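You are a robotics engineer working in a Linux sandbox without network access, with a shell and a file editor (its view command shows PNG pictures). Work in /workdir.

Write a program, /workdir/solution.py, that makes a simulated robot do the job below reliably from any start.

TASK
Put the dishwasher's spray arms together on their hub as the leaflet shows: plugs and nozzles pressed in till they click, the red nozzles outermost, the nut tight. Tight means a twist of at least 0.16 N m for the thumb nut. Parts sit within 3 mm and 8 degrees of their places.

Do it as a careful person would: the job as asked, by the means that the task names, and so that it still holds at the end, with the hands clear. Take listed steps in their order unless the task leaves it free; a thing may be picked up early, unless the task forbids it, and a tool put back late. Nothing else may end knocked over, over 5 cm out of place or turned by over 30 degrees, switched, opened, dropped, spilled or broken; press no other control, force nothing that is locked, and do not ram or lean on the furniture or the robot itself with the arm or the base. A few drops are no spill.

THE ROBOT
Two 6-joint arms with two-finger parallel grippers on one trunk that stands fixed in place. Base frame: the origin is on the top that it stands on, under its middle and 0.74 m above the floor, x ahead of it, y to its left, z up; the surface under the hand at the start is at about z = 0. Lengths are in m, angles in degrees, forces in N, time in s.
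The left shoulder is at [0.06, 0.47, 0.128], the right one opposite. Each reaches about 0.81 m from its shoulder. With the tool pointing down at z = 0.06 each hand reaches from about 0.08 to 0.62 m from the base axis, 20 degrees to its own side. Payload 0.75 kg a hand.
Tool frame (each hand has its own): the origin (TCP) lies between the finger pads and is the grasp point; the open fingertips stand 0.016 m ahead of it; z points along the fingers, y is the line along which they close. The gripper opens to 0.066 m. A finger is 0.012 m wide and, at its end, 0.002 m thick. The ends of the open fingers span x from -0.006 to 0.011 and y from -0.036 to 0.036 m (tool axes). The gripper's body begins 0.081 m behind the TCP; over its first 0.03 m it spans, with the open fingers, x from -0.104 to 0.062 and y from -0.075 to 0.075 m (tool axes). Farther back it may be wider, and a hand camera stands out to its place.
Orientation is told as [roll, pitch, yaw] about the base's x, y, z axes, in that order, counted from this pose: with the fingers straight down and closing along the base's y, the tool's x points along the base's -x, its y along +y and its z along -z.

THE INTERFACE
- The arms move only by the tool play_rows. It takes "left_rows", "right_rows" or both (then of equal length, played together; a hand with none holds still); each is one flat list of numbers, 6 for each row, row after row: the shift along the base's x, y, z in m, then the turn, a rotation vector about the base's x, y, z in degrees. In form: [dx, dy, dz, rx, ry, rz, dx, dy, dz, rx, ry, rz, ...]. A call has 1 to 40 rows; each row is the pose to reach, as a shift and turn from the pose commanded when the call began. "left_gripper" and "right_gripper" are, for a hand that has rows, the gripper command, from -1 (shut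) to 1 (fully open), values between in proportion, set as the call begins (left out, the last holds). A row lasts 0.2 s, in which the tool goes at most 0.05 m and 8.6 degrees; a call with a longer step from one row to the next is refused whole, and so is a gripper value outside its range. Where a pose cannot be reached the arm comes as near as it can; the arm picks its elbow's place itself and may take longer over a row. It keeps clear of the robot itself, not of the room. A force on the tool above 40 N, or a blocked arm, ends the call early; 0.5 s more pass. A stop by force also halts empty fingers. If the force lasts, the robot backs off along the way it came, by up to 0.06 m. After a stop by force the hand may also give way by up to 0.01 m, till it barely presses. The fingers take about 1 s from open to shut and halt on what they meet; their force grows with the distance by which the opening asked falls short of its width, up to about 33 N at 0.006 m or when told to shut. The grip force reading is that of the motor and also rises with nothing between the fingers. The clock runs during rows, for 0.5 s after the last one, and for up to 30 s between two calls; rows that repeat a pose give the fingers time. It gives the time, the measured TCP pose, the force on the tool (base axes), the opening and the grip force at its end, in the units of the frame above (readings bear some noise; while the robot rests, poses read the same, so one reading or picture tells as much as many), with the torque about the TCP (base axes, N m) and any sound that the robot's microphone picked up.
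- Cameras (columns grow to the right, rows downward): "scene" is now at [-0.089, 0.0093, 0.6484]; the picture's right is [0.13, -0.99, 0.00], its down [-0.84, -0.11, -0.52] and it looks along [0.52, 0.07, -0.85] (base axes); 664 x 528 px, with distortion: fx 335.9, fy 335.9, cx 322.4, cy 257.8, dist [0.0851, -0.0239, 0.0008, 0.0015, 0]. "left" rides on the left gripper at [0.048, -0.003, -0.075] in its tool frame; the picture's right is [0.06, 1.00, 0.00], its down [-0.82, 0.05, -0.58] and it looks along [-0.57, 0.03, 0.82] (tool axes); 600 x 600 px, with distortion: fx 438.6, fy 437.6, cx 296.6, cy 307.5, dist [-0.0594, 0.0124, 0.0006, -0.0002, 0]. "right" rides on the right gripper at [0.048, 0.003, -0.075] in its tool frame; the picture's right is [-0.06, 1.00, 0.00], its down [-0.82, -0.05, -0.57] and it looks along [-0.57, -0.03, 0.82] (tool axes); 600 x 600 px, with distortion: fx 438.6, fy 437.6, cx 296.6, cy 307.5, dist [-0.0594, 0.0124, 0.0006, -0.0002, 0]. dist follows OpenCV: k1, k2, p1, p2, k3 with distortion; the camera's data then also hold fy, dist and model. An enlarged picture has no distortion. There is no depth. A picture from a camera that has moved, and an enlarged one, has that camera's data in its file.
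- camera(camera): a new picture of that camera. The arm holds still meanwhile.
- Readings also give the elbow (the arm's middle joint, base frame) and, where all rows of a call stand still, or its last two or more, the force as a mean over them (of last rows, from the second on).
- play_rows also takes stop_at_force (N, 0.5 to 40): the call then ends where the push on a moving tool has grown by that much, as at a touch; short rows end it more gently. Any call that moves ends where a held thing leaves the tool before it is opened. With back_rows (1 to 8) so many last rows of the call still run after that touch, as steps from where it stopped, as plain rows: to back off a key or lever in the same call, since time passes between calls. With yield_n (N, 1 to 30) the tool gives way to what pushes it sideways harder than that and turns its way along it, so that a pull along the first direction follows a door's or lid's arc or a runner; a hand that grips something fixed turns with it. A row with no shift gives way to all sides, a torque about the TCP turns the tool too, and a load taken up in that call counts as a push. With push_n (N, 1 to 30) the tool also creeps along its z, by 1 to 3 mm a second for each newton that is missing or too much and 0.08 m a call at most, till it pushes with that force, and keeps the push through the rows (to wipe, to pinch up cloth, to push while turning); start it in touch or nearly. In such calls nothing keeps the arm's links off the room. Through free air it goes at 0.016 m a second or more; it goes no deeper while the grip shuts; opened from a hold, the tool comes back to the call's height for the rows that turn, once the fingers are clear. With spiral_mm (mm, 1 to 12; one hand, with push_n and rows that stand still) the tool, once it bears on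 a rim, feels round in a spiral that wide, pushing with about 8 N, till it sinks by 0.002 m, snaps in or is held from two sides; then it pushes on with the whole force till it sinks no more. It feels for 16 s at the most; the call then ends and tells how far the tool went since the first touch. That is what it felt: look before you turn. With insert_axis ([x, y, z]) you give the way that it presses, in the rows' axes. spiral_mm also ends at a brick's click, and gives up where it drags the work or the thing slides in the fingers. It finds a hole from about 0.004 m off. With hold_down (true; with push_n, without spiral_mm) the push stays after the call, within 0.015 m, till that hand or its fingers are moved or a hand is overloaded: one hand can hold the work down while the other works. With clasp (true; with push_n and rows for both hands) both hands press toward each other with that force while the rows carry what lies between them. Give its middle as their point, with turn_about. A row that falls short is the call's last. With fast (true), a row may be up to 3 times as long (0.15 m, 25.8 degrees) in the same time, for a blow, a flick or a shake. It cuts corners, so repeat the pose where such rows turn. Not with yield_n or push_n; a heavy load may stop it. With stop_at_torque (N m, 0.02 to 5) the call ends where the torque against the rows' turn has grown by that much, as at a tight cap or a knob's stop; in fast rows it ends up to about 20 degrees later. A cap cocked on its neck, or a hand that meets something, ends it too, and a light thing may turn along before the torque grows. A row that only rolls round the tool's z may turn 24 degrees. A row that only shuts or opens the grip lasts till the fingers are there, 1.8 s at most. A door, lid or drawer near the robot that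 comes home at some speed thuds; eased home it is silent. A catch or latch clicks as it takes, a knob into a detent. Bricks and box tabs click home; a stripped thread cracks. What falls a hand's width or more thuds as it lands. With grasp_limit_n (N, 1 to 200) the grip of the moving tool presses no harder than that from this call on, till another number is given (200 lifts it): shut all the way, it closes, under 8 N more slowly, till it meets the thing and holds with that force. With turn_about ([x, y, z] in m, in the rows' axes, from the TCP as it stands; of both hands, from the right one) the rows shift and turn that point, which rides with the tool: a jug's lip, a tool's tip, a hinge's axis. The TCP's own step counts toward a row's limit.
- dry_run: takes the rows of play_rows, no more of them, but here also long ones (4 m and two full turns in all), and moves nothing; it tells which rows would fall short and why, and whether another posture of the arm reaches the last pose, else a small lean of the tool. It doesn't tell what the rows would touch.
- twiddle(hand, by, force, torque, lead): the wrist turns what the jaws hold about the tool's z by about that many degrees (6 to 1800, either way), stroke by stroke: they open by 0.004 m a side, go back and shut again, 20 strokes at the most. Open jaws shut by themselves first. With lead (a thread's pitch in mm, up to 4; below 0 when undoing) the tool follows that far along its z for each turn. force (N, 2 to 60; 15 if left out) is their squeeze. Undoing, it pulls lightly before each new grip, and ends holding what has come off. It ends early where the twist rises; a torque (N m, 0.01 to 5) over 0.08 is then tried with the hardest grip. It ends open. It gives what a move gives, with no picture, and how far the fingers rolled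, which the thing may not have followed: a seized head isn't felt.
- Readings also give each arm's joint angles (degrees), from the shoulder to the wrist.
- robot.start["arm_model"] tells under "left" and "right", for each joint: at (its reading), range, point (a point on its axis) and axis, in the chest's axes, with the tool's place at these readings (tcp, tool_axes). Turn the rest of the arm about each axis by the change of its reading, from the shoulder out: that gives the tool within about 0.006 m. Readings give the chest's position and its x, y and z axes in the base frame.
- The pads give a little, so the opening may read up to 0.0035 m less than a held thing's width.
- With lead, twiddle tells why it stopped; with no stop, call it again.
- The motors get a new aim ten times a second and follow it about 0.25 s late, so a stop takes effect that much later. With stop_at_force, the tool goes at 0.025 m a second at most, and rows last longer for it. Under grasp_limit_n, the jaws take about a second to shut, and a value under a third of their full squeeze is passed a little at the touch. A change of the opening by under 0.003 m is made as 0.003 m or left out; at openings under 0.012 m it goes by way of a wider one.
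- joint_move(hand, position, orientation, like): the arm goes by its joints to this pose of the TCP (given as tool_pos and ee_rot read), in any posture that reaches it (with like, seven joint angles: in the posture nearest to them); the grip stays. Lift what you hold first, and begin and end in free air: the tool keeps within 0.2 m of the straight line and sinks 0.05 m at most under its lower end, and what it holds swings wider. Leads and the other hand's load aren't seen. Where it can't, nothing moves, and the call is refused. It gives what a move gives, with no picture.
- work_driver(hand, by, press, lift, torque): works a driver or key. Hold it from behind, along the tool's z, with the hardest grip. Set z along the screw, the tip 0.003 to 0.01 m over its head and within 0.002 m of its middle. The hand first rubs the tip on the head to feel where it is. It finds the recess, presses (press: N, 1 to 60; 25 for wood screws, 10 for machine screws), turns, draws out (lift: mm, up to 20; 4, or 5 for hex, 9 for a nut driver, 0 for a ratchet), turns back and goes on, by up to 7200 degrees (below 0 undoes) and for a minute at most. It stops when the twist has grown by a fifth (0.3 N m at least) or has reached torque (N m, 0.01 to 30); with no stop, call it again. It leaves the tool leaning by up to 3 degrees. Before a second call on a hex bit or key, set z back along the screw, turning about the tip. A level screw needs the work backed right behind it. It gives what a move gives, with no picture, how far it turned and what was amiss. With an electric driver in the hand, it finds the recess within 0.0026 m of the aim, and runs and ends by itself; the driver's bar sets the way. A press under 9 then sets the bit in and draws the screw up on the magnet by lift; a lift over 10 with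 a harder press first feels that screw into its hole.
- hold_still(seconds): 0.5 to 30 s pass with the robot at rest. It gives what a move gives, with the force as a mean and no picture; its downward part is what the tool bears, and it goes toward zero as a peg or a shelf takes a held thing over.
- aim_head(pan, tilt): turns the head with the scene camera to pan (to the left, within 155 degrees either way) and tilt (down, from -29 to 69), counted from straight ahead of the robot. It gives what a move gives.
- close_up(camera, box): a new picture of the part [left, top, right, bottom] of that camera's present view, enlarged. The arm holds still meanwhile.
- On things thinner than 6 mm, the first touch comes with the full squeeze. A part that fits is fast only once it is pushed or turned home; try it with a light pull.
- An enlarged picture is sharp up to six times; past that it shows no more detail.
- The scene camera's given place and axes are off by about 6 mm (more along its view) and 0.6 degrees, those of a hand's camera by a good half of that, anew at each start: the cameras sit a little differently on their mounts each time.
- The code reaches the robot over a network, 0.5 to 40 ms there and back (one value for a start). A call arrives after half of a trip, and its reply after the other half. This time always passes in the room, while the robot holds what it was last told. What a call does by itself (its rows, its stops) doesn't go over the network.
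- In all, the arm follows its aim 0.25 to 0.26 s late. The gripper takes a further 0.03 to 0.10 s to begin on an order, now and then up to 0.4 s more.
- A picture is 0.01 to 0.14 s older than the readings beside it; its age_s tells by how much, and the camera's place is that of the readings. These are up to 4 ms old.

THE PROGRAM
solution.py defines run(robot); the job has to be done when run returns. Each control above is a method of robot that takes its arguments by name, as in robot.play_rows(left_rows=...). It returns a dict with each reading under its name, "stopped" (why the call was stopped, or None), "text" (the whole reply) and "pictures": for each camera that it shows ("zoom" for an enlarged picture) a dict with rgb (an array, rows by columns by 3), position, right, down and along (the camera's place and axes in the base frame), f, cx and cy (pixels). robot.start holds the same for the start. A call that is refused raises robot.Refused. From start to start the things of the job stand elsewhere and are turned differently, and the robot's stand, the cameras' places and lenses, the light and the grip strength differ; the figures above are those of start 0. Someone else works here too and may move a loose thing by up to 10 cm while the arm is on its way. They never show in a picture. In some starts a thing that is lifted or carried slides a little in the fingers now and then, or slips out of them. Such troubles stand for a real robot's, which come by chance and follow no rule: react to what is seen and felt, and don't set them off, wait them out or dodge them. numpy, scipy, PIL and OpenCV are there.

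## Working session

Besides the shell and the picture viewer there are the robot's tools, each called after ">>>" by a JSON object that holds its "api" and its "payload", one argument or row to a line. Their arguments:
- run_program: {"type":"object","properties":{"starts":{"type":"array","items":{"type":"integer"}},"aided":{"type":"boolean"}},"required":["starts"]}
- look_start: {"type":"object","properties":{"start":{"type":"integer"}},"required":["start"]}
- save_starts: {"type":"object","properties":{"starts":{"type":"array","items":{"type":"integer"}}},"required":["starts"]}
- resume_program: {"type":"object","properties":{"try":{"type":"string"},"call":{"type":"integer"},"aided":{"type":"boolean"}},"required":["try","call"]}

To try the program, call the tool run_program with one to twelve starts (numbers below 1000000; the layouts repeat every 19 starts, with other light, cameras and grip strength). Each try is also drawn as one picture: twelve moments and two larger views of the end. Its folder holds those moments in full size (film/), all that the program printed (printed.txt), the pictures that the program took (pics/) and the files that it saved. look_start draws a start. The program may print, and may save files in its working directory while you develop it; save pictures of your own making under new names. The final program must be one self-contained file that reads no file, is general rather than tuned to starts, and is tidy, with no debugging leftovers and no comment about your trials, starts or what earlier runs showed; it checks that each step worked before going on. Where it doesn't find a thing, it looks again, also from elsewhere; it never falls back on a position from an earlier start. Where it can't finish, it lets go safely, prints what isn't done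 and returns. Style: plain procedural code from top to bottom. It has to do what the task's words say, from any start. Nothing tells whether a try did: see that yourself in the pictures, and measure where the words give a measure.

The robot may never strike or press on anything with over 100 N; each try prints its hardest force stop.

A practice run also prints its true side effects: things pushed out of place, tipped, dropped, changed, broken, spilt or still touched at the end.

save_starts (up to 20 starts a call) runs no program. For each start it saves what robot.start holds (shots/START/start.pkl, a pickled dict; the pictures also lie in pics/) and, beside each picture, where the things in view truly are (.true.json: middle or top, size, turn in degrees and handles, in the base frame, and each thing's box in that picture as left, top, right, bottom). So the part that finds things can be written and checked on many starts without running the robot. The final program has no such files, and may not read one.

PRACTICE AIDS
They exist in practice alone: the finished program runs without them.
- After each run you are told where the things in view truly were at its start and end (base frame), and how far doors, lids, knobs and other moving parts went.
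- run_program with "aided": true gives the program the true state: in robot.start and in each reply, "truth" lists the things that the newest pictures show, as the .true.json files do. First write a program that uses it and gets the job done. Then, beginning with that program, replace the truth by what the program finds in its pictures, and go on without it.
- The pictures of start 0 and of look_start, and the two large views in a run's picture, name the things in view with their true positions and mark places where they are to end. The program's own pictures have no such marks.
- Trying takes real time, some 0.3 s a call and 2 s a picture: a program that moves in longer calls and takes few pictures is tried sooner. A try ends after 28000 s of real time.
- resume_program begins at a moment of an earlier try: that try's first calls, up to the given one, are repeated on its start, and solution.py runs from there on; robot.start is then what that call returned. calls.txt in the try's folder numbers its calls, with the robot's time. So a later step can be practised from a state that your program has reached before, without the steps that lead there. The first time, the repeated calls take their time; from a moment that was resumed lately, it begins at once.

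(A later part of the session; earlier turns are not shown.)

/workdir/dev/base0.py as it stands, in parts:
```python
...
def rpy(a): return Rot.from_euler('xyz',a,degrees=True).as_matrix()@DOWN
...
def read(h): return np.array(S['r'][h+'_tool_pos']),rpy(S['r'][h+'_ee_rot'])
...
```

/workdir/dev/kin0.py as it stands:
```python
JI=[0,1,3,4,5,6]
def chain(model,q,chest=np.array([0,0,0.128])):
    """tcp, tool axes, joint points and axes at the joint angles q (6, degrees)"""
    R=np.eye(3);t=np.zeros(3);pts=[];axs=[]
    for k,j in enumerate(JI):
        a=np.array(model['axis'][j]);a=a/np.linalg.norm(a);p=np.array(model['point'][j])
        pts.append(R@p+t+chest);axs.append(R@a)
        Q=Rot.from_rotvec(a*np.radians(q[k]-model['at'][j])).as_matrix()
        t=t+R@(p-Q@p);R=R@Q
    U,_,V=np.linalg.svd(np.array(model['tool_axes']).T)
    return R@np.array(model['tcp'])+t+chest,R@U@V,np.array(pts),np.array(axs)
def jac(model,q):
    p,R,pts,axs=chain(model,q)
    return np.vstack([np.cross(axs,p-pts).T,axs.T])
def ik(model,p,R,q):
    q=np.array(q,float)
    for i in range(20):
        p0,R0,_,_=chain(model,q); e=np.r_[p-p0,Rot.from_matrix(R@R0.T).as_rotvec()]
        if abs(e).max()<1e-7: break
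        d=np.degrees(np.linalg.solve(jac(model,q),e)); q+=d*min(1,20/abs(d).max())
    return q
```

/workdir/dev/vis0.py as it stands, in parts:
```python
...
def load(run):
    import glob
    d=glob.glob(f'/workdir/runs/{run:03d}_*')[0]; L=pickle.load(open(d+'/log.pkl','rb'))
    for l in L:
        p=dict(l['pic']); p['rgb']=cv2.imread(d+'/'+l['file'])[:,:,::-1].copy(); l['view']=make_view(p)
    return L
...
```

View /tmp/a.png

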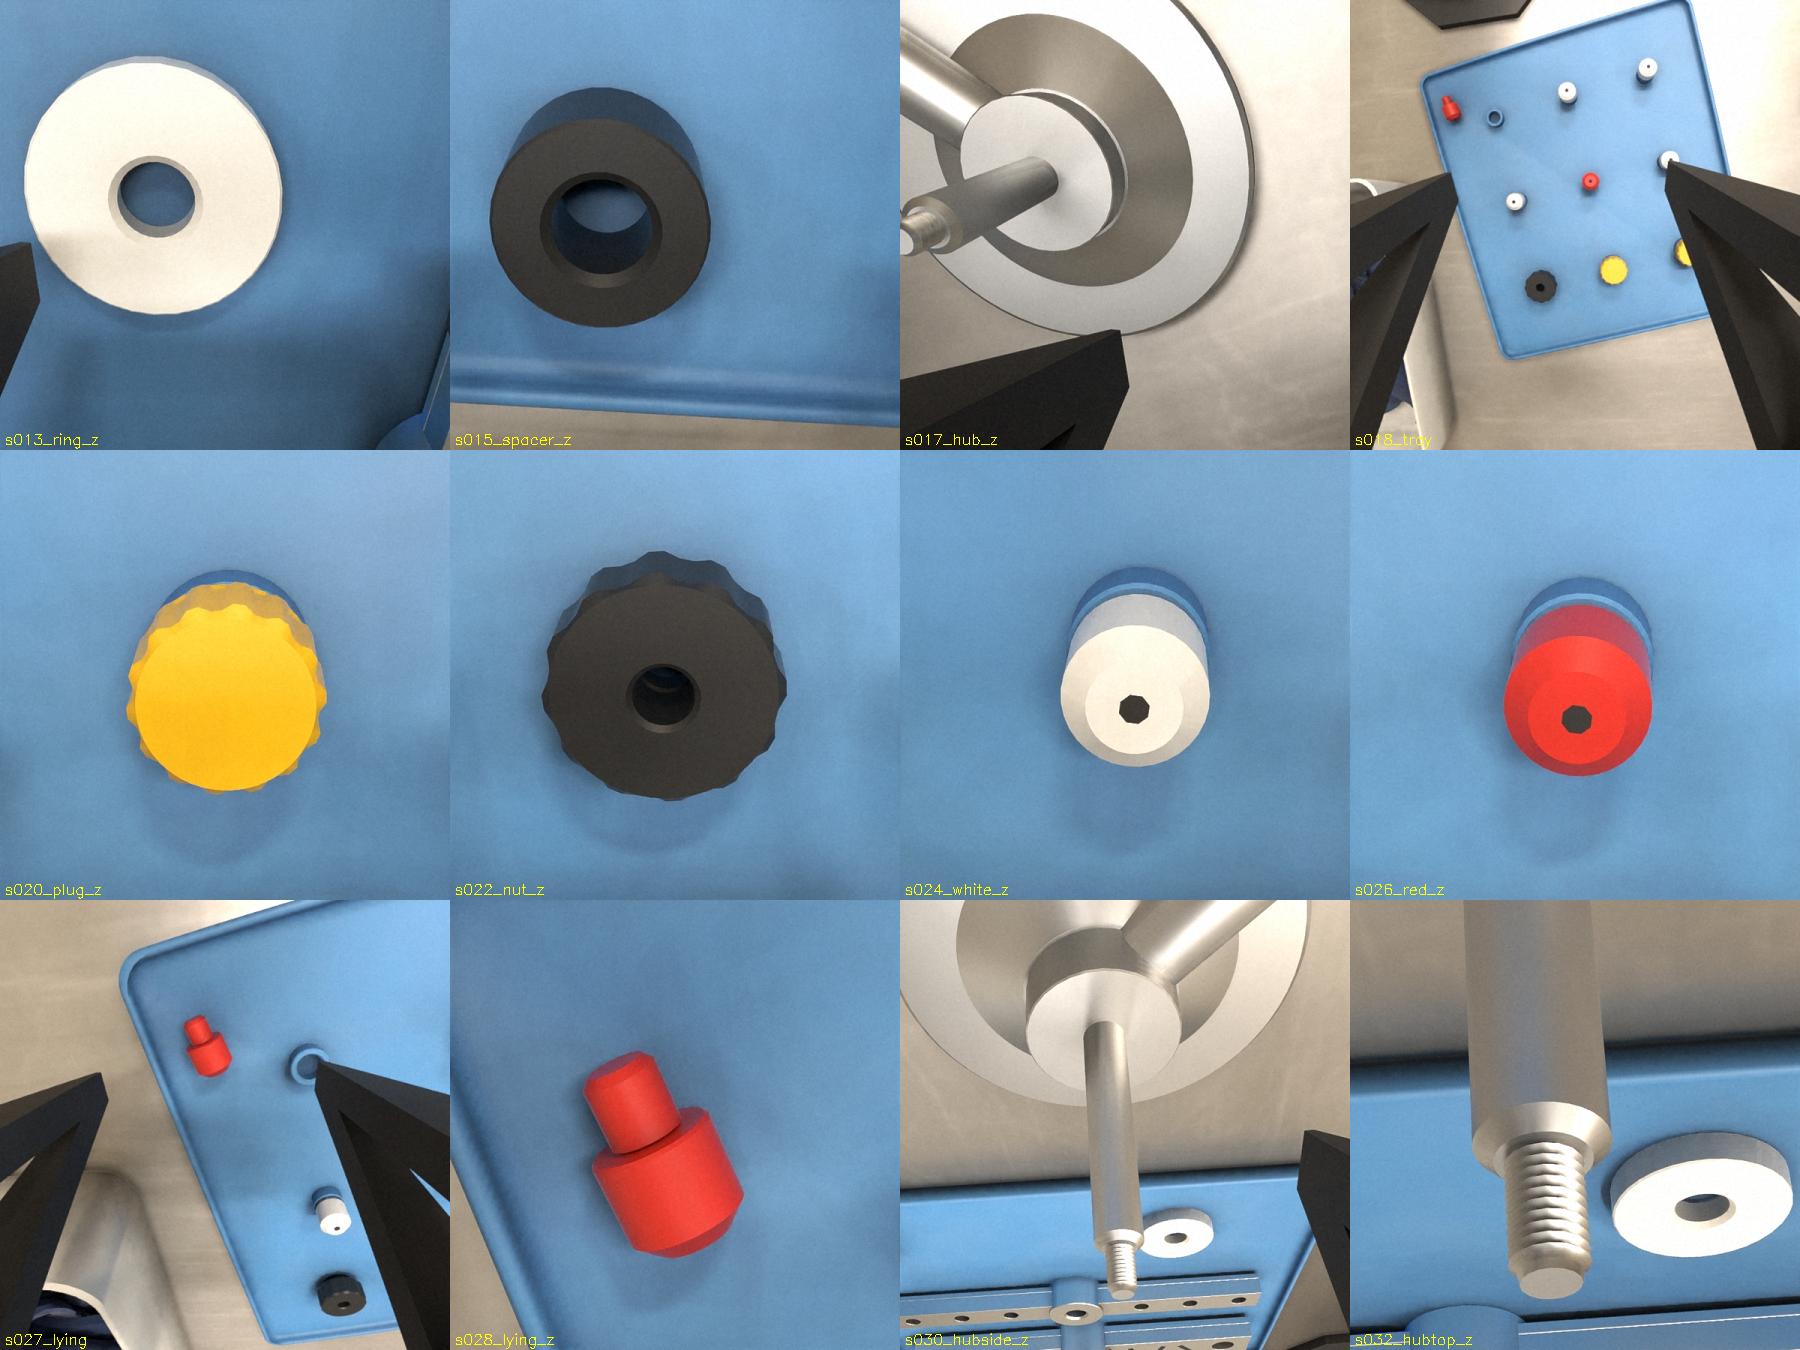

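```bash
cd /workdir; ls runs/002_start6 runs/003_start6 | head -40; python3 - <<E
import json
for t in json.load(open('/workdir/shots/6/pics/000_scene.true.json'))['things']: print(t)
E
python3 - <<E
import pickle,numpy as np
for k in range(19):
    s=pickle.load(open(f'/workdir/shots/{k}/start.pkl','rb'))
    import json,glob
    T={}
    for f in glob.glob(f'/workdir/shots/{k}/pics/*.true.json'):
        for t in json.load(open(f))['things']: T[(t['name'],tuple(t.get('centre',t.get('middle',[0]))))]=t
    def g(n): return [np.round(np.array(key[1][:2])*1000).astype(int).tolist()+([round(t.get('yaw',0))] if n in('spray arm hub','nozzle tray','spray arm tray') else []) for key,t in T.items() if key[0]==n]
    print(k,'hub',g('spray arm hub'),'Lt',g('spray arm tray'),'W',g('wide wash arm'),'ring',g('bearing ring'),'sp',g('spacer bush'),'Rt',g('nozzle tray'),'red',g('red nozzle'))
E
```

```text
runs/002_start6:
calls.txt
film
film.png
pics
printed.txt
solution.py
z0.png
z1.png
z10.png
z2.png
z3.png
z4.png
z5.png
z6.png
z7.png
z8.png
z9.png

runs/003_start6:
calls.txt
film
film.png
pics
printed.txt
solution.py
{'name': 'spray arm hub', 'centre': [0.27, -0.067, 0.073], 'size': [0.15, 0.15, 0.145], 'yaw': 130.0, 'tilt': 0, 'foot_top_z': [0.0, 0.145], 'box': [289, 259, 355, 327]}
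{'name': 'bearing ring', 'centre': [0.244, 0.135, 0.01], 'size': [0.048, 0.048, 0.009], 'yaw': -94.0, 'tilt': 0, 'foot_top_z': [0.005, 0.014], 'box': [220, 308, 244, 331]}
{'name': 'wide wash arm', 'centre': [0.324, 0.293, 0.019], 'size': [0.28, 0.05, 0.028], 'yaw': -4.0, 'tilt': 0, 'foot_top_z': [0.005, 0.033], 'box': [131, 244, 180, 362]}
{'name': 'spacer bush', 'centre': [0.438, 0.125, 0.015], 'size': [0.032, 0.032, 0.02], 'yaw': 120.0, 'tilt': 0, 'foot_top_z': [0.005, 0.025], 'box': [229, 240, 244, 255]}
{'name': 'narrow rinse arm', 'centre': [0.319, 0.209, 0.016], 'size': [0.27, 0.04, 0.022], 'yaw': -4.0, 'tilt': 0, 'foot_top_z': [0.005, 0.027], 'box': [182, 243, 211, 353]}
{'name': 'flush plug', 'centre': [0.419, -0.274, 0.017], 'size': [0.028, 0.028, 0.024], 'yaw': -81.0, 'tilt': 0, 'foot_top_z': [0.005, 0.029], 'box': [387, 226, 398, 237]}
{'name': 'flush plug', 'centre': [0.433, -0.353, 0.017], 'size': [0.028, 0.028, 0.024], 'yaw': -81.0, 'tilt': 0, 'foot_top_z': [0.005, 0.029], 'box': [414, 219, 426, 230]}
{'name': 'white nozzle', 'centre': [0.237, -0.305, 0.018], 'size': [0.017, 0.017, 0.025], 'yaw': -81.0, 'tilt': 0, 'foot_top_z': [0.005, 0.03], 'box': [425, 287, 434, 295]}
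{'name': 'white nozzle', 'centre': [0.25, -0.383, 0.018], 'size': [0.017, 0.017, 0.025], 'yaw': -81.0, 'tilt': 0, 'foot_top_z': [0.005, 0.03], 'box': [456, 277, 466, 286]}
{'name': 'white nozzle', 'centre': [0.352, -0.448, 0.018], 'size': [0.017, 0.017, 0.025], 'yaw': -81.0, 'tilt': 0, 'foot_top_z': [0.005, 0.03], 'box': [464, 239, 473, 247]}
{'name': 'white nozzle', 'centre': [0.326, -0.29, 0.018], 'size': [0.017, 0.017, 0.025], 'yaw': -81.0, 'tilt': 0, 'foot_top_z': [0.005, 0.03], 'box': [406, 256, 414, 264]}
{'name': 'red nozzle', 'centre': [0.248, -0.508, 0.014], 'size': [0.017, 0.017, 0.025], 'yaw': -162.0, 'tilt': 90, 'foot_top_z': [0.005, 0.022], 'box': [506, 271, 519, 282]}
{'name': 'red nozzle', 'centre': [0.339, -0.369, 0.018], 'size': [0.017, 0.017, 0.025], 'yaw': -81.0, 'tilt': 0, 'foot_top_z': [0.005, 0.03], 'box': [435, 247, 444, 256]}
{'name': 'thumb nut', 'centre': [0.446, -0.432, 0.015], 'size': [0.034, 0.034, 0.019], 'yaw': -81.0, 'tilt': 0, 'foot_top_z': [0.005, 0.024], 'box': [440, 212, 455, 224]}
{'name': 'nozzle tray', 'centre': [0.35, -0.372, 0.007], 'size': [0.29, 0.33, 0.013], 'yaw': -81.0, 'tilt': 0, 'foot_top_z': [0.0, 0.013], 'box': [360, 194, 533, 328]}
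{'name': 'blue t-shirt', 'centre': [0.478, -0.657, 0.049], 'corners': [[0.378, -0.706, 0.047], [0.582, -0.726, 0.014], [0.598, -0.581, 0.024], [0.38, -0.567, 0.031]], 'top_z': 0.141, 'own_corners': [[0.596, -0.66, 0.007], [0.453, -0.671, 0.006], [0.593, -0.592, 0.006], [0.551, -0.721, 0.006]], 'lies_open': 0.12, 'neck': [0.341, -0.634, 0.009], 'box': [491, 151, 585, 231]}
0 hub [[319, 113, -174]] Lt [[332, 372, -92]] W [[335, 447]] ring [[259, 286]] sp [[398, 280]] Rt [[362, -231, -84]] red [[261, -369], [352, -228]]
1 hub [[335, 46, 170]] Lt [[355, 319, -90]] W [[355, 394]] ring [[285, 231]] sp [[414, 234]] Rt [[363, -288, -93]] red [[272, -410], [353, -282]]
2 hub [[351, 28, -102]] Lt [[355, 319, -90]] W [[355, 394]] ring [[285, 231]] sp [[377, 204]] Rt [[354, -285, -90]] red [[249, -408], [343, -280]]
3 hub [[392, 0, -109]] Lt [[347, 328, -91]] W [[349, 403]] ring [[275, 242]] sp [[427, 146]] Rt [[397, -283, -90]] red [[272, -380], [387, -278]]
4 hub [[384, -26, -23]] Lt [[337, 286, -82]] W [[326, 360]] ring [[281, 188]] sp [[429, 181]] Rt [[379, -331, -87]] red [[173, -379], [369, -326]]
5 hub [[352, -8, -134]] Lt [[332, 283, -85]] W [[325, 357]] ring [[270, 189]] sp [[442, 231]] Rt [[397, -327, -91]] red [[274, -430], [387, -322]]
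6 hub [[270, -67, 130]] Lt [] W [[324, 293]] ring [[244, 135]] sp [[438, 125]] Rt [[350, -372, -81]] red [[248, -508], [339, -369]]
7 hub [[403, 25, -40]] Lt [[346, 326, -91]] W [[348, 401]] ring [[274, 240]] sp [[415, 257]] Rt [[335, -282, -90]] red [[244, -406], [325, -277]]
8 hub [[389, -119, -83]] Lt [[318, 235, -82]] W [[308, 309]] ring [[262, 138]] sp [[447, 143]] Rt [[343, -384, -91]] red [[256, -485], [333, -379]]
9 hub [[329, 8, -165]] Lt [[335, 328, -90]] W [[335, 403]] ring [[265, 241]] sp [[468, 229]] Rt [[334, -271, -87]] red [[214, -349], [324, -267]]
10 hub [[296, -95, -74]] Lt [] W [[301, 301]] ring [[231, 139]] sp [[429, 126]] Rt [[374, -384, -88]] red [[239, -503], [364, -379]]
11 hub [[393, -54, -106]] Lt [] W [[316, 290]] ring [[250, 125]] sp [[382, 109]] Rt [[360, -379, -90]] red [[265, -498], [350, -374]]
12 hub [[404, 17, 14]] Lt [] W [[352, 395]] ring [[285, 230]] sp [[376, 199]] Rt [[337, -284, -88]] red [[191, -337], [327, -279]]
13 hub [[309, 37, -87]] Lt [[336, 334, -87]] W [[333, 409]] ring [[270, 243]] sp [[391, 267]] Rt [[363, -269, -79]] red [[235, -383], [353, -266]]
14 hub [[296, -104, 111]] Lt [[309, 233, -86]] W [[303, 307]] ring [[246, 140]] sp [[439, 154]] Rt [[355, -391, -90]] red [[229, -577], [345, -386]]
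15 hub [[348, 21, -163]] Lt [] W [[355, 444]] ring [[285, 281]] sp [[392, 247]] Rt [[364, -241, -91]] red [[224, -303], [354, -235]]
16 hub [[333, -19, -4]] Lt [[355, 323, -88]] W [[352, 398]] ring [[289, 232]] sp [[438, 218]] Rt [[369, -291, -88]] red [[246, -334], [359, -287]]
17 hub [[348, -54, 124]] Lt [] W [[319, 356]] ring [[263, 188]] sp [[452, 205]] Rt [[359, -341, -90]] red [[180, -423], [349, -336]]
18 hub [[379, -5, 104]] Lt [[339, 330, -87]] W [[334, 405]] ring [[274, 238]] sp [[412, 210]] Rt [[373, -286, -87]] red [[167, -400], [363, -282]]
```

```bash
cd /workdir/dev; cat > t9.py <<'E'
from vis0 import *
exec(open('kin0.py').read())
from base0 import rpy
np.set_printoptions(precision=3,suppress=True,linewidth=180)
L=pickle.load(open('/workdir/runs/005_start6/log.pkl','rb')); M=pickle.load(open('/workdir/runs/005_start6/model.pkl','rb'))['left']
print({k:np.array(v).tolist() for k,v in M.items()})
print(L[3]['pic'])
print(L[3]['r'])
rows=[]
for l in L[1:57]:
    r=l['r']; q=ik(M,np.array(r['left_tool_pos']),rpy(r['left_ee_rot']),np.array(r['left_joint angles'])[JI]); qc=ik(M,*l['cmd']['left'],q)
    F=np.r_[r.get('left_mean force',r['left_contact_force']),r['left_wrist_torque']]
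    tau=jac(M,q).T@F
    p,R,pts,axs=chain(M,q)
    masses=[(0.8,pts[1]*.35+pts[2]*.65,2),(0.32,pts[2]*.45+pts[3]*.55,3),(0.41,pts[3]*.5+pts[4]*.5,4),(0.12,pts[4]*.6+pts[5]*.4,5),(0.7,pts[5]+R@[-.008,0,.0],6)]
    g=np.array([sum(np.cross(c-pts[j],[0,0,-9.81*m])@axs[j] for m,c,k in masses if j<k) for j in range(6)])
    rows.append((q,q-qc,tau,g))
Q,D,T,G=map(np.array,zip(*rows))
for j in range(6):
    A=np.c_[T[:,j],G[:,j],np.ones(len(T))]; c=np.linalg.lstsq(A,D[:,j],rcond=None)[0]
    print(j,c,'K',57.3/c[0],'res',np.std(A@c-D[:,j]),'lag',D[:,j].min(),D[:,j].max(),'tau',T[:,j].min(),T[:,j].max())
for a in zip(Q,D,T): print(a[0].round(0),a[1].round(2),a[2].round(2))
E
python3 t9.py | cut -c1-1500; head -30 ../runs/005_start6/calls.txt | cut -c1-150; tail -5 ../runs/009_start0/calls.txt | cut -c1-200
```

```text
{'at': [0.19, -3.41, 0.0, 86.47, -0.15, 97.77, 0.17], 'range': [[-175.0, 175.0], [-104.0, 70.0], [0.0, 0.0], [2.0, 178.0], [-175.0, 175.0], [-105.0, 126.0], [-175.0, 175.0]], 'point': [[0.06, 0.47, -0.048], [0.06, 0.47, 0.0], [0.06, 0.47, 0.0], [0.1016, 0.4699, 0.303], [0.3001, 0.4692, 0.3272], [0.3994, 0.4689, 0.3393], [0.3979, 0.4691, 0.2346]], 'axis': [[0.0, 0.0, -1.0], [0.0034, 1.0, 0.0], [0.0, 0.0, 0.0], [0.0034, 1.0, 0.0], [-0.9927, 0.0034, -0.1208], [0.0031, 1.0, 0.0026], [0.0144, -0.0026, 0.9999]], 'slides': [False, False, False, False, False, False, False], 'tcp': [0.3966, 0.4694, 0.1396], 'tool_axes': [[-0.9999, -0.0008, 0.0136], [-0.0007, 1.0, 0.0026], [-0.0136, 0.0026, -0.9999]]}
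{'position': array([0.257, 0.273, 0.268]), 'right': array([0.285, 0.958, 0.023]), 'down': array([ 0.876, -0.27 ,  0.399]), 'along': array([ 0.388, -0.094, -0.917]), 'f': 438.6, 'cx': 296.6, 'cy': 307.5, 'fy': 437.6, 'dist': array([-0.059,  0.012,  0.001, -0.   ,  0.   ]), 'model': 'radial', 'age_s': 0.044}
{'stopped': None, 't': 9.3, 'left_tool_pos': [0.2888, 0.2648, 0.1855], 'left_ee_rot': [0.6, 11.6, -19.8], 'left_contact_force': [4.7, -2.6, -1.3], 'left_wrist_torque': [-0.03, 0.03, -0.05], 'left_width': 0.066, 'left_grip_force': 0.0, 'left_joint angles': [39.7, -1.8, 0.0, 101.2, 3.4, 91.9, 19.6], 'left_elbow': [0.0982, 0.4379, 0.43], 'right_tool_pos': [0.3551, -0.4668, 0.2732], 'right_ee_rot': [-0.1, 0.8, 0.0], 'right_contact_force': [1.7, 0.7, 1.4], 'right_wrist_torque': [0.06, 0.12, 0.0], 'right_width': 0.066, 'right_grip_force': 0.1, 'right_joint angles': [0.7, -11.2, 0.0, 93.7, -0.1, 98.3, 0.6], 'right_elbow': [0.0599, -0.4699, 0.434], "left joints allow a turn about the tool's z of": [190.0, -150.0], 'chest position': [-0.0001, 0.0, 0.1281], 'chest axes': [[1.0, 0.0, 0.0], [0.0, 1.0, 0.0], [0.0, 0.0, 1.0]], 'head pan, tilt': [-8.5, 53.6], 'truth': [{'name': 'spray arm hub', 'centre': [0.27, -0.067, 0.073], 'size': [0.15, 0.15, 0.145], 'yaw': 130.0, 'tilt': 0, 'foot_top_z': [0.0, 0.145]}, {'name': 'bearing ring', 'centre': [0.244, 0.135, 0.01], 'size': [0.048, 0.048, 0.009], 'yaw': -94.0, 'tilt': 0, 'foot_top_z': [0.005, 0.014]}, {'name': 'wide wash arm', 'centre': [0.324, 0.293, 0.019], 'size': [0.28, 0.05, 0.028], 'yaw': -4.0, 'tilt': 0, 'foot_top_z': [0.005, 0.033]}, {'name': 'spacer bush', 'centre': [0.438, 0.125, 0.015], 'size': [0.032, 0.032, 0.02], 'yaw': 120.0, 'tilt': 0, 'foot_top_z': [0.005, 0.025]}, {'name': 'narrow rinse arm', 'centre': [0.319, 0.209,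 0.016],
0 [-6.369  0.     6.395] K -8.996511524628772 res 11.691911463408896 lag -6.40089801899321 45.06679251500284 tau -2.1044359985338676 1.9599410000173185
1 [-5.882  0.362 -4.782] K -9.740772543679066 res 14.944407783715143 lag -37.423067993683375 46.168527824871376 tau -1.1682887675292875 1.4709653553756665
2 [   2.391   63.797 -220.198] K 23.96811810112019 res 20.951836278325207 lag -45.984269426394135 107.21917726091505 tau -2.1165506442502595 2.1514511515903925
3 [ 15.357 -80.454 -11.433] K 3.7312994532252306 res 33.551599221481915 lag -168.49061628117153 0.4730959475545973 tau -0.860925291147705 0.6221570891902923
4 [ -1.21  -43.659 -15.876] K -47.35780422011675 res 26.64479434370254 lag -87.41532862754472 56.535078891427375 tau -1.3325852318403215 2.131819700705573
5 [ -268.244 -1030.625     1.378] K -0.21361117207146382 res 63.94967588874926 lag -134.19785845858397 178.6979847497477 tau -0.05725314119614656 0.4354001061560987
[ 40.  -3. 102.   3.  92.  20.] [ 0.2  -0.06  0.88 -0.11 -0.25 -0.05] [ 0.34 -0.08  1.18  0.14  0.9   0.  ]
[ 40.  -3. 101.   3.  92.  20.] [-0.35  0.33  0.52  0.01  0.1  -0.11] [ 0.09 -0.05  1.34 -0.03  0.86  0.06]
[ 40.  -2. 101.   3.  92.  20.] [-0.27  1.2   0.52 -0.04 -0.   -0.18] [-0.32  0.71 -0.95 -0.17 -1.08 -0.06]
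[ 40.  -3. 101.   3.  92.  19.] [-0.28  0.12  0.51 -0.01 -0.2  -0.31] [ 0.08 -0.35  0.73  0.06  0.57  0.02]
[ 40.  -3. 102.   3.  92.  20.] [-0.01  0.16  1.06 -0.08 -0.01  0.01] [ 0.02  0.7   2.09 -0.17  0.97  0.04]
[ 40.  -3. 101.   3.  92.  20.] [-0.04  0.43 -0.05 -0.12  0.19 -0.06] [-0.13 -0.48 -1.16  0.03 -0.24 -0.02]
[ 40.  -3. 101.   4.  92.  20.] [ 0.05  0.35  0.2   0.13  0.14 -0.08] [-0.04 -0.25 -0.7   0.06 -0.4   0.03]
[ 40.  -3. 101.   3.  92.  20.] [-0.21  0.36  0.19 -0.31  0.2  -0.25] [-0.14  0.06  0.44 -0.16  0.3   0.02]
[ 40.  -3. 101.   3.  92.  20.] [-0.03  0.39  0.32 -0.15 -0.02  0.12] [ 0.16 -0.61 -0.88  0.11  0.01 -0.02]
[ 40.  -3. 101.   3.  92.  20.] [-0.09  0.42  0.31 -0.05 -0.18 -0.24] [ 0.28 -0.03  0.3   0.23  0.07  0.01]
[ 40.  -3. 101.   3.  92.  20.] [-0.08  0.41  0.31 -0.02 -0.08  0.27] [-0.06 -0.32 -0.2  -0.02 -0.01  0.  ]
[ 40.  -3. 101.   3.  92.  20.] [-0.05  0.42  0.32 -0.01 -0.1  -0.19] [ 0.21 -0.19 -0.25  0.18 -0.21 -0.01]
[ 46.  16.  82. -12. 102. -33.] [-0.07  0.31  0.69  0.3  -0.07  0.29] [-0.37  0.3   2.15  0.19  1.15 -0.02]
[ 33.   4.  99.  -3.  84. -71.] [ 0.11  1.19  0.37 -0.14 -0.27  0.29] [ 0.1   0.15 -1.15 -0.03 -1.   -0.02]
[ 65.  -4. 112. -13.  80.  58.] [0.16 0.13 0.06 0.16 0.25 0.01] [-0.04 -0.52 -0.19  0.01  0.05 -0.  ]
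[ 57.  -6. 110. -13.  84.  57.] [-0.06  1.33  0.74  0.2  -0.24 -0.14] [ 0.    1.07  0.81  0.11 -0.37  0.05]
[ 27. -11. 120.   4.  65. -49.] [-0.22  0.19  0.44 -0.07  0.23 -0.3 ] [ 0.21  0.    1.09 -0.02  0.64 -0.04]
[ 36.   7.  93.  14.  87. 124.] [ 0.05  0.23  1.04 -0.16  0.   -0.45] [ 0.44  0.34  2.03 -0.16  1.34 -0.05]
[ 60. -18. 119. -12.  60. 144.] [-0.3   1.46 -0.41  0.28  0.19 -0.34] [ 0.18 -0.13 -1.99 -0.09 -1.07  0.01]
[ 39.   1.  94.  -9.  96. -38.] [-0.07  0.2   0.73  0.16  0.09  0.15] [-0.32  0.34  2.    0.13  0.89  0.02]
[ 29.   7.  89.   2. 107. -37.] [ 0.06  0.29  0.52 -0.2   0.03 -0.29] [ 0.07  0.19  1.95 -0.07  0.89 -0.02]
[ 16.  -3. 103.   7.  83. -93.] [ 0.15  1.31 -0.05 -0.22  0.01  0.05] [-0.21  0.02 -2.12 -0.01 -1.26  0.02]
[ 51. -18. 128.  -9.  58.  84.] [-0.24 -0.02  0.31  0.45 -0.33 -0.61] [-0.14 -0.67 -1.   -0.14 -0.3   0.01]
[ 61.  10.  87.  -4. 103.  81.] [ 0.01 -0.11  1.31  0.06 -0.52  0.27] [-0.09  0.35  2.1  -0.01  0.99  0.03]
[ 35.  16.  88.  12. 100.  67.] [-0.16  0.59  0.48 -0.31 -0.32 -0.33] [ 0.27  0.22  1.84 -0.15  0.99  0.04]
[ 30.  20.  75.   5. 113. -40.] [ 0.1   0.15  1.09  0.1  -0.51  0.24] [ 0.14  0.33  2.09  0.02  1.04 -0.01]
[ 29.  12.  95.   5.  90. -80.] [ 0.16  1.33  0.35 -0.31 -0.18  0.32] [-0.11  0.19 -2.03  0.03 -1.33  0.02]
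[ 32. -11. 110.  14.  82.  64.] [-0.18  1.03 -0.04  0.12  0.17 -0.23] [-0.36 -0.03 -1.96  0.12 -1.11  0.01]
[ 58.  -0. 108. -10.  86.  70.] [ 0.27  0.17  0.58  0.1  -0.07  0.09] [-0.19  0.34  1.97  0.17  0.83 -0.01]
[ 67. -10. 121. -22.  59. 133.] [-0.23  1.13 -0.09  0.47 -0.02 -0.22] [ 0.31  0.03 -1.88 -0.13 -1.07  0.02]
[ 33.  -7. 105.   8.  91.  24.] [ 0.33  0.1   0.48 -0.02  0.24  0.59] [ 0.1   0.34  1.99 -0.1   0.86  0.06]
[ 32.  -9. 114.   4.  76. -55.] [ 0.12  1.07  0.06 -0.19  0.24  0.19] [-0.02 -0.05 -2.08  0.07 -1.16  0.03]
[  47.   -5.  104.   -7.   75. -175.] [-0.14 -0.26  2.93 -1.7   1.76 32.25] [-0.11  0.56  1.76  0.13  0.94 -0.  ]
[  48.   -5.  104.   -7.   75. -175.] [ -6.4  -18.13  14.56  -3.78 -25.03 132.69] [-0.17  0.42  1.55  0.03  0.89 -0.02]
[ 64. -23. 127. -43.  65. -73.] [  7.7    0.28   1.66 -35.15   4.38 165.22] [-0.51  0.37 -1.79 -0.86 -1.18  0.02]
[ 64. -23. 129. -39.  58. -99.] [  -3.32  -15.84   18.37  -17.04  -25.53 -125.55] [-0.36  0.57  1.41  0.33  0.41  0.02]
[  56.  -24.  129.  -31.   55. -112.] [ 40.48 -19.85  28.25 -43.6  -37.24 -67.83] [-0.69  0.01  0.26 -0.21  0.08  0.01]
[ 88.   5. 120. -47.  87. -69.] [ 40.24  15.89   3.04 -37.69   7.83 -76.12] [-0.85 -0.1   1.48  0.5   0.73  0.04]
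[ 85.  30.  85. -47. 110. -85.] [  26.17   16.96   -4.2   -32.2     9.03 -110.23] [-1.04 -0.34  1.59  0.53  1.09 -0.03]
[ 79.  39.  69. -36. 125. -59.] [ 11.9   46.17 -45.98 -10.38  56.54 121.36] [-0.85 -0.33  1.57  0.25  0.62 -0.01]
[ 79.  39.  69. -35. 125. -58.] [ 37.49  26.14 -20.35 -23.28  24.58   4.36] [-0.33 -0.63  0.47  0.01  0.19  0.06]
[ 79.  39.  69. -35. 125. -57.] [  45.07   34.46  -32.64  -47.01   38.25 -116.98] [-0.69 -0.57  0.98  0.2   0.06 -0.  ]
[ 99.  36.  66. -72.  95. -76.] [ 26.93 -37.42 107.22 -72.5  -45.51 -89.86] [-0.73 -0.88  0.22  0.03  0.84  0.01]
[  93.   60.   15.  -71.  113. -106.] [  27.61    8.21    7.46  -79.38  -13.69 -134.2 ] [-1.08 -0.92 -0.19 -0.32  0.87  0.02]
[ 86.  13.  96. -70.  46. -95.] [ 22.74 -31.44  71.93 -73.61 -75.88 -68.51] [ 1.28  1.27 -1.34 -0.29 -1.23 -0.02]
[ 99.  36.  65. -74.  88. -89.] [  16.73   -8.7    40.    -64.31  -30.24 -126.75] [-2.07 -0.55  1.41  0.62  1.85  0.02]
[ 99.  36.  65. -74.  88. -89.] [ 13.27 -24.19  64.1  -59.23 -34.47 178.7 ] [-1.61 -0.69  1.12  0.49  1.64  0.02]
[  72.   -1.  119. -168.    9.  -25.] [   6.26  -17.95   45.13 -168.49  -65.95   18.85] [ 0.32  1.44 -0.99  0.04  0.31  0.08]
[  95.   55.   22.  -69.  107. -108.] [ 18.44   9.86  -2.52 -65.23  -3.81 162.41] [-2.1  -0.5   0.5  -0.11  2.13 -0.02]
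[  77.    4.  104.  -26.   16. -173.] [  -0.57  -31.97   62.32   -7.29  -83.59 -117.93] [ 0.75  0.87 -1.52  0.22 -0.82  0.22]
[ 85.  -0. 113. -80.  37. -81.] [ 18.45 -16.72  41.35 -80.35 -42.5  -57.37] [ 0.85  1.05 -1.38 -0.25 -1.09  0.04]
[  69.   -1.  110.  -11.   10. -171.] [   3.59  -33.06   64.4    -6.74  -87.42 -110.45] [0.79 0.18 2.01 0.46 0.75 0.38]
[  69.   -1.  111.   -9.    9. -169.] [  17.95  -29.72   51.78  -28.02  -80.18 -101.63] [ 1.96 -0.69 -1.17  0.55 -0.5   0.44]
[  76.    0.  115. -120.   14.  -80.] [  15.    -18.57   41.9  -121.78  -56.08  -15.83] [-0.21 -1.17 -1.09 -0.02  0.21  0.07]
[ 101.   22.   79.  -71.   74. -121.] [  18.83  -27.63   64.24  -50.1   -46.91 -113.25] [-1.6  -0.32  1.59  0.5   1.46 -0.01]
[  71.   -2.  120. -156.   11.  -47.] [   6.55  -18.55   44.62 -151.09  -62.74    4.48] [ 0.45  1.47 -0.86 -0.    0.17  0.05]
1 1.2 s joint_move
2 1.2 s camera
3 2.5 s play_rows
4 3.2 s play_rows
5 4.8 s play_rows
6 4.8 s camera
7 5.5 s play_rows
8 7.0 s play_rows
9 7.0 s camera
10 7.8 s play_rows
11 9.3 s play_rows
12 9.3 s camera
13 10.0 s play_rows
14 11.6 s play_rows
15 11.6 s camera
16 12.3 s play_rows
17 13.8 s play_rows
18 13.8 s camera
19 14.6 s play_rows
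20 16.1 s play_rows
21 16.1 s camera
22 16.8 s play_rows
23 18.3 s play_rows
24 18.4 s camera
25 19.1 s play_rows
26 20.6 s play_rows
27 20.6 s camera
28 21.3 s play_rows
29 22.9 s play_rows
30 22.9 s camera
66 106.7 s play_rows
67 107.4 s play_rows
68 110.9 s play_rows
69 111.7 s play_rows
70 115.2 s play_rows
```

```bash
cd /workdir/dev; cat e3.py; echo ----; cat e4.py; echo ----; cat e5.py; for r in 006 007 008 009; do echo == $r; head -c 2500 ../runs/${r}_*/printed.txt; done
```

```text
def run(robot):
    begin(robot); h='right'; M=robot.start['arm_model'][h]; pickle.dump(robot.start['arm_model'],open('model.pkl','wb'))
    def joints(): return ik(M,*read(h),np.array(S['r'][h+'_joint angles'])[JI])
    jmove(h,[0.36,-0.2,0.25],[0,0,0]); move(h,[0.40,-0.05,0.18],[0,0,0])
    q0=ik(M,*S['cmd'][h],joints()); rec=[]
    amp=np.array([.6,1.2,1.2,.7,.7,.7])
    def step(q,n=1):
        r=play(h,[chain(M,q)[:2]]*n); rec.append(np.r_[r['t'],q-q0,joints()-q0,r[h+'_contact_force'],read(h)[0]])
    for f in np.r_[np.arange(0,1,.1),np.arange(1,-1,-.1),np.arange(-1,1,.1),np.arange(1,0,-.1)]: step(q0+amp*f)
    for i in range(4): step(q0,10)
    for f in (.8,-.8,.8,-.8,.6,-.6,0,.6,0,-.6): step(q0+amp*f); step(q0+amp*f); step(q0+amp*f,10)
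    np.save('rec.npy',np.array(rec))
----
def run(robot):
    begin(robot); h='left'; M=robot.start['arm_model'][h]; pickle.dump(robot.start['arm_model'],open('model.pkl','wb'))
    def joints(): return ik(M,*read(h),np.array(S['r'][h+'_joint angles'])[JI])
    jmove(h,[0.40,0.2,0.22],[0,0,0]); move(h,[0.42,0.19,0.15],[0,0,0])
    q0=ik(M,*S['cmd'][h],joints()); rec=[]
    amp=np.array([.6,1.2,1.2,.7,.7,.7])
    def step(q,n=1):
        r=play(h,[chain(M,q)[:2]]*n); rec.append(np.r_[r['t'],q-q0,joints()-q0,r[h+'_contact_force'],read(h)[0]])
    for f in np.r_[np.arange(0,1,.1),np.arange(1,-1,-.1),np.arange(-1,1,.1),np.arange(1,0,-.1)]: step(q0+amp*f)
    for i in range(4): step(q0,10)
    for f in (.8,-.8,.8,-.8,.6,-.6,0,.6,0,-.6): step(q0+amp*f); step(q0+amp*f); step(q0+amp*f,10)
    np.save('rec.npy',np.array(rec))
    c=np.array(truth('spray arm hub')[0]['centre'])
    move(h,[0.40,0.19,0.2],[0,0,0]); move(h,[c[0],c[1],0.2],[0,0,0]); move(h,[c[0],c[1],0.115],[0,0,0],step=.02); shot('a',h)
    def say(t,r): print(t,r[h+'_tool_pos'],r[h+'_ee_rot'],r[h+'_contact_force'],r[h+'_width'],r[h+'_grip_force'],r['stopped'],[(x['centre'],x['tilt']) for x in robot.camera(camera='scene')['truth'] if 'hub' in x['name']])
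    say('shut',play(h,[S['cmd'][h]]*8,grip=-1)); shot('a',h)
    for k in range(5):
        p,R=S['cmd'][h]; say('up',move(h,p+[0,0,.008],R,step=.004))
    for k in range(5):
        p,R=S['cmd'][h]; say('dn',move(h,p-[0,0,.008],R,step=.004))
    for k in range(6):
        p,R=S['cmd'][h]; say('x',move(h,p-[0.015,0,0],R,step=.004))
    say('open',play(h,[S['cmd'][h]]*8,grip=1)); p,R=S['cmd'][h]; move(h,p+[0,0,.1],R)
----
def run(robot):
    begin(robot); h='left'; M=robot.start['arm_model'][h]
    np.set_printoptions(precision=2,suppress=True,linewidth=180)
    def joints(): return ik(M,*read(h),np.array(S['r'][h+'_joint angles'])[JI])
    jmove(h,[0.40,0.2,0.22],[0,0,0]); move(h,[0.42,0.19,0.15],[0,0,0])
    p0,R0=S['cmd'][h]; q0=ik(M,p0,R0,joints())
    def say(t,r): print(t,(read(h)[0]-p0)*1000,r[h+'_ee_rot'],joints()-q0,r.get(h+'_mean force'))
    for i in range(4): say('zero',play(h,[(p0,R0)]*5))
    for i in range(8): say('tiny',play(h,[(p0+[0,0,1e-5*(i%2*2-1)],R0)]*5))
    for i in range(8): say('0.2mm',play(h,[(p0+[0,0,1e-4*(i%2*2-1)],R0)]*5))
    for i in range(8): say('1mm',play(h,[(p0+[0,0,5e-4*(i%2*2-1)],R0)]*5))
    for i in range(8): say('ramp',play(h,[(p0+[0,0,5e-4*(i%2*2-1)*f],R0) for f in np.linspace(-1,1,12)]))
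    for i in range(8):
        move(h,p0+[0,0,.03],R0); say('fast',move(h,p0,R0,step=.015))
    for i in range(8):
        move(h,p0+[0,0,.03],R0); say('slow',move(h,p0,R0,step=.002))
== 006
Traceback (most recent call last):
  File "solution.py", line 75, in run
    for f in (1,-1,1,-1,.8,-.8,.6,-.6,2,-2): step(q0+amp*f); step(q0+amp*f); step(q0+amp*f,10)
                                             ~~~~^^^^^^^^^^
  File "solution.py", line 72, in step
    r=play(h,[chain(M,q)[:2]]*n); rec.append(np.r_[r['t'],q-q0,joints()-q0,r[h+'_contact_force'],read(h)[0]])
  File "solution.py", line 21, in play
    r=note(S['robot'].play_rows(**a,**kw)); S['cmd'][h]=poses[-1]
           ~~~~~~~~~~~~~~~~~~~~^^^^^^^^^^
Refused: row 1 steps farther than a row can; nothing moved
== 007
== 008
shut [0.3198, 0.1155, 0.1109] [0.6, 0.3, 0.3] [0.8, -1.1, 6.4] 0.0138 32.6 None [([0.319, 0.113, 0.073], 0)]
up [0.3194, 0.1155, 0.1111] [0.7, 0.3, 0.1] [0.6, -1.0, -8.0] 0.0137 33.5 None [([0.319, 0.113, 0.073], 0)]
up [0.3162, 0.1192, 0.1116] [2.2, 1.4, 0.2] [-6.5, 8.7, -16.3] 0.0137 33.2 None [([0.315, 0.118, 0.073], 0)]
up [0.3132, 0.1183, 0.1163] [2.7, 1.9, -0.4] [-6.1, 8.2, -18.0] 0.0137 32.8 None [([0.312, 0.117, 0.073], 1)]
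up [0.3127, 0.1176, 0.1215] [2.9, 2.2, -0.5] [-4.7, 5.9, -19.6] 0.0137 32.9 None [([0.311, 0.117, 0.074], 1)]
up [0.3127, 0.117, 0.1277] [3.1, 2.3, -0.3] [-3.7, 4.9, -20.2] 0.0137 33.1 None [([0.311, 0.117, 0.074], 1)]
dn [0.3131, 0.1172, 0.1279] [3.1, 2.3, -0.3] [0.4, -0.8, -1.4] 0.0137 33.2 None [([0.311, 0.117, 0.074], 1)]
dn [0.3137, 0.1176, 0.1278] [2.5, 1.8, -0.1] [-3.4, 3.0, 6.5] 0.0137 32.9 None [([0.312, 0.117, 0.074], 1)]
dn [0.3135, 0.1184, 0.1272] [2.0, 1.5, -0.1] [-6.7, 8.2, 12.8] 0.0137 33.2 None [([0.312, 0.117, 0.074], 1)]
dn [0.3147, 0.118, 0.1239] [1.4, 0.8, 0.1] [-5.4, 7.1, 16.5] 0.0137 33.1 None [([0.312, 0.116, 0.073], 0)]
dn [0.3167, 0.1183, 0.1195] [0.9, 0.4, 0.0] [-5.7, 9.1, 17.6] 0.0137 33.0 None [([0.312, 0.116, 0.073], 0)]
x [0.317, 0.1186, 0.1183] [-0.1, -0.8, 1.1] [7.3, -4.6, 15.0] 0.0137 33.5 None [([0.312, 0.116, 0.073], 0)]
x [0.3123, 0.1173, 0.1167] [-0.8, -1.8, 1.8] [18.0, -14.0, 7.9] 0.0142 32.8 None [([0.309, 0.114, 0.073], 0)]
STOP stopped in row 4 (left hand): the held thing left the tool; the commanded pose is now the measured one
x [0.2736, 0.1129, 0.1074] [0.8, 0.3, -0.3] [0.6, -0.8, 1.6] 0.0 24.6 stopped in row 4 (left hand): the held thing left the tool; the commanded pose is now the measured one [([0.302, 0.111, 0.073], 0)]
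x [0.2602, 0.1122, 0.1041] [1.4, 0.5, -0.3] [4.7, -8.7, 0.0] 0.0 24.3 None [([0.302, 0.111, 0.073], 0)]
x [0.2455, 0.1124, 0.1045] [1.3, 0.4, -0.2] [4.5, -8.5, -0.1] 0.0 24.7 None [([0.302, 0.111, 0.073], 0)]
x [0.23, 0.1122, 0.1038] [1.4, 0.4, -0.2] [3.4, -8.5, 0.2] 0.0 24.7 None [([0.302, 0.111, 0.073], 0)]
open [0.2298, 0.1124, 0.1039] [1.3, 0.4, -0.2] [2.8, -4.9, -0.9] 0.066 0.0 None [([0.302, 0.111, 0.073], 0)]
== 009
zero [-0.7 -0.1 -3.5] [0.2, 0.3, -0.3] [ 0.05  0.25  0.29  0.02 -0.18 -0.25] [0.55, -0.63, 3.21]
zero [-0.7  0.  -3.8] [0.3, 0.4, -0.3] [ 0.05  0.35  0.2   0.01 -0.05 -0.25] [0.13, -0.46, 2.78]
zero [-0.7  0.  -4.1] [0.3, 0.4, -0.3] [ 0.05  0.36  0.24  0.01 -0.1  -0.25] [-0.1, -0.19, 2.22]
zero [-0.7  0.1 -4.4] [0.3, 0.4, -0.3] [ 0.04  0.35  0.31  0.01 -0.16 -0.26] [-0.41, 0.07, 2.16]
tiny [-0.5  0.1 -5.5] [0.4, 0.6, 0.0] [ 0.01  0.57  0.18  0.05 -0.04 -0.  ] [-3.05, 2.22, 0.21]
tiny [-0.5  0.1 -5.6] [0.4, 0.6, 0.0] [ 0.01  0.57  0.2   0.05 -0.05 -0.  ] [-3.94, 2.95, -0.37]
tiny [-0.4  0.1 -5.7] [0.4, 0.6, 0.0] [-0.    0.59  0.19  0.05 -0.06 -0.01] [-3.95, 2.57, -0.35]
tiny [-0.4  0.1 -5.8] [0.4, 0.6, 0.0] [-0.    0.6   0.2   0.05 -0.08 -0.01] [-3.5, 2.69, -0.1]
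tiny [-0.3  0.1 -5.9] [0.4, 0.6, 0.0] [-0.01  0.62  0.19  0.05 -0.09 -0.02] [-3.0, 2.18, -0.2]
tiny [-0.3  0.1 -6. ] [0.5, 0.6, 0.0] [ 0.02  0.66  0.14 -0.03 -0.02  0.03] [-2.96, 1.99, 0.21]
tiny [-0.4  0.3 -6.2] [0.5, 0.6, 0.0] [ 0.01  0.63  0.23 -0.03 -0.08  0.01] [-2.7, 2.1, -0.12]
tiny [-0.3  0.3 -6.3] [0.5, 0.6, 0.0] [ 0.    0.65  0.22 -0.03 -0.09  0.01] [-2.37, 1.98, 0.04]
0.2mm [-0.3  0.3 -6.4] [0.5, 0.6, 0.0] [ 0.    0.65  0.24 -0.03 -0.11  0.01] [-1.97, 1.64, 0.37]
0.2mm [-0.4  0.3 -6.5] [0.5, 0.7, 0.0] [-0.01  0.69  0.19  0.04 -0.03 -0.02] [-0.22, 0.61, 1.05]
0.2mm [-0.4  0.3 -6.7] [0.5, 0.7, 0.0] [-0.01  0.7   0.22  0.04 -0.06 -0.02] [-0.29, 0.0, 0.87]
0.2mm [-0.4  0.4 -6.9] [0.5, 0.7, 0.0] [-0.02  0.69  0.27  0.03 -0.1  -0.03] [1.69, -1.64, 1.16]
0.2mm [-0.4  0.5 -7. ] [0.5, 0.7, 0.0] [-0.03  0.68  0.3   0.03 -0.13 -0.04] [1.5, -1.44, 1.41]
0.2mm [-0.5  0.6 -7.2] [0.6, 0.8, 0.0] [-0.03  0.76  0.23  0.02  0.01 -0.03] [1.45, -1.27, 0.94]
0.2mm [-0.6  0.7 -7.3] [0.6, 0.8, 0.0] [-0.03  0.73  0.28  0.02 -0.02 -0.04] [1.19, -0.98, 0.92]
0.2mm [-0.6  0.8 -7.4] [0.6, 0.8, 0.0] [-0.04  0.72  0.32  0.02 -0.04 -0.05] [1.11, -0.93, 0.87]
1mm [-0.7  0.7 -7.6] [0.6, 0.8, 0.0] [-0.02  0.73  0.35  0.02 -0.08 -0.03] [1.25, -1.02, 1.36]
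1mm [-0.7  0.8 -7.7] [0.6, 0.8, 0.0] [-0.03  0.72  0.39  0.02 -0.1  -0.04] [0.0, -0.2, 0.14]
1mm [-0.8  0.8 -7.8] [0.6, 0.8, 0.0] [-0.03  0.7   0.43  0.02 -0.13 -0.03] [1.81, -1.46, 1.77]
1mm [-0.8  0.9 -7.9] [0.6, 0.8, 0.0] [-0.04  0.7   0.46  0.02 -0.15 -0.04] [0.76, -0.69, 0.64]
1mm [-0.8  0.9 -8.1] [0.6, 0.8, 0.0] [-0.04  0.7   0.49  0.02 -0.19 -0.04] [2.19, -1.85, 1.74]
1mm [-0.5  0.9 -8.1] [0.6, 0.8, 0.0] [-0.06  0.75  0.41  0.02 -0.16 -0.06] [0.66, -0.98, 0.42]
1mm
```

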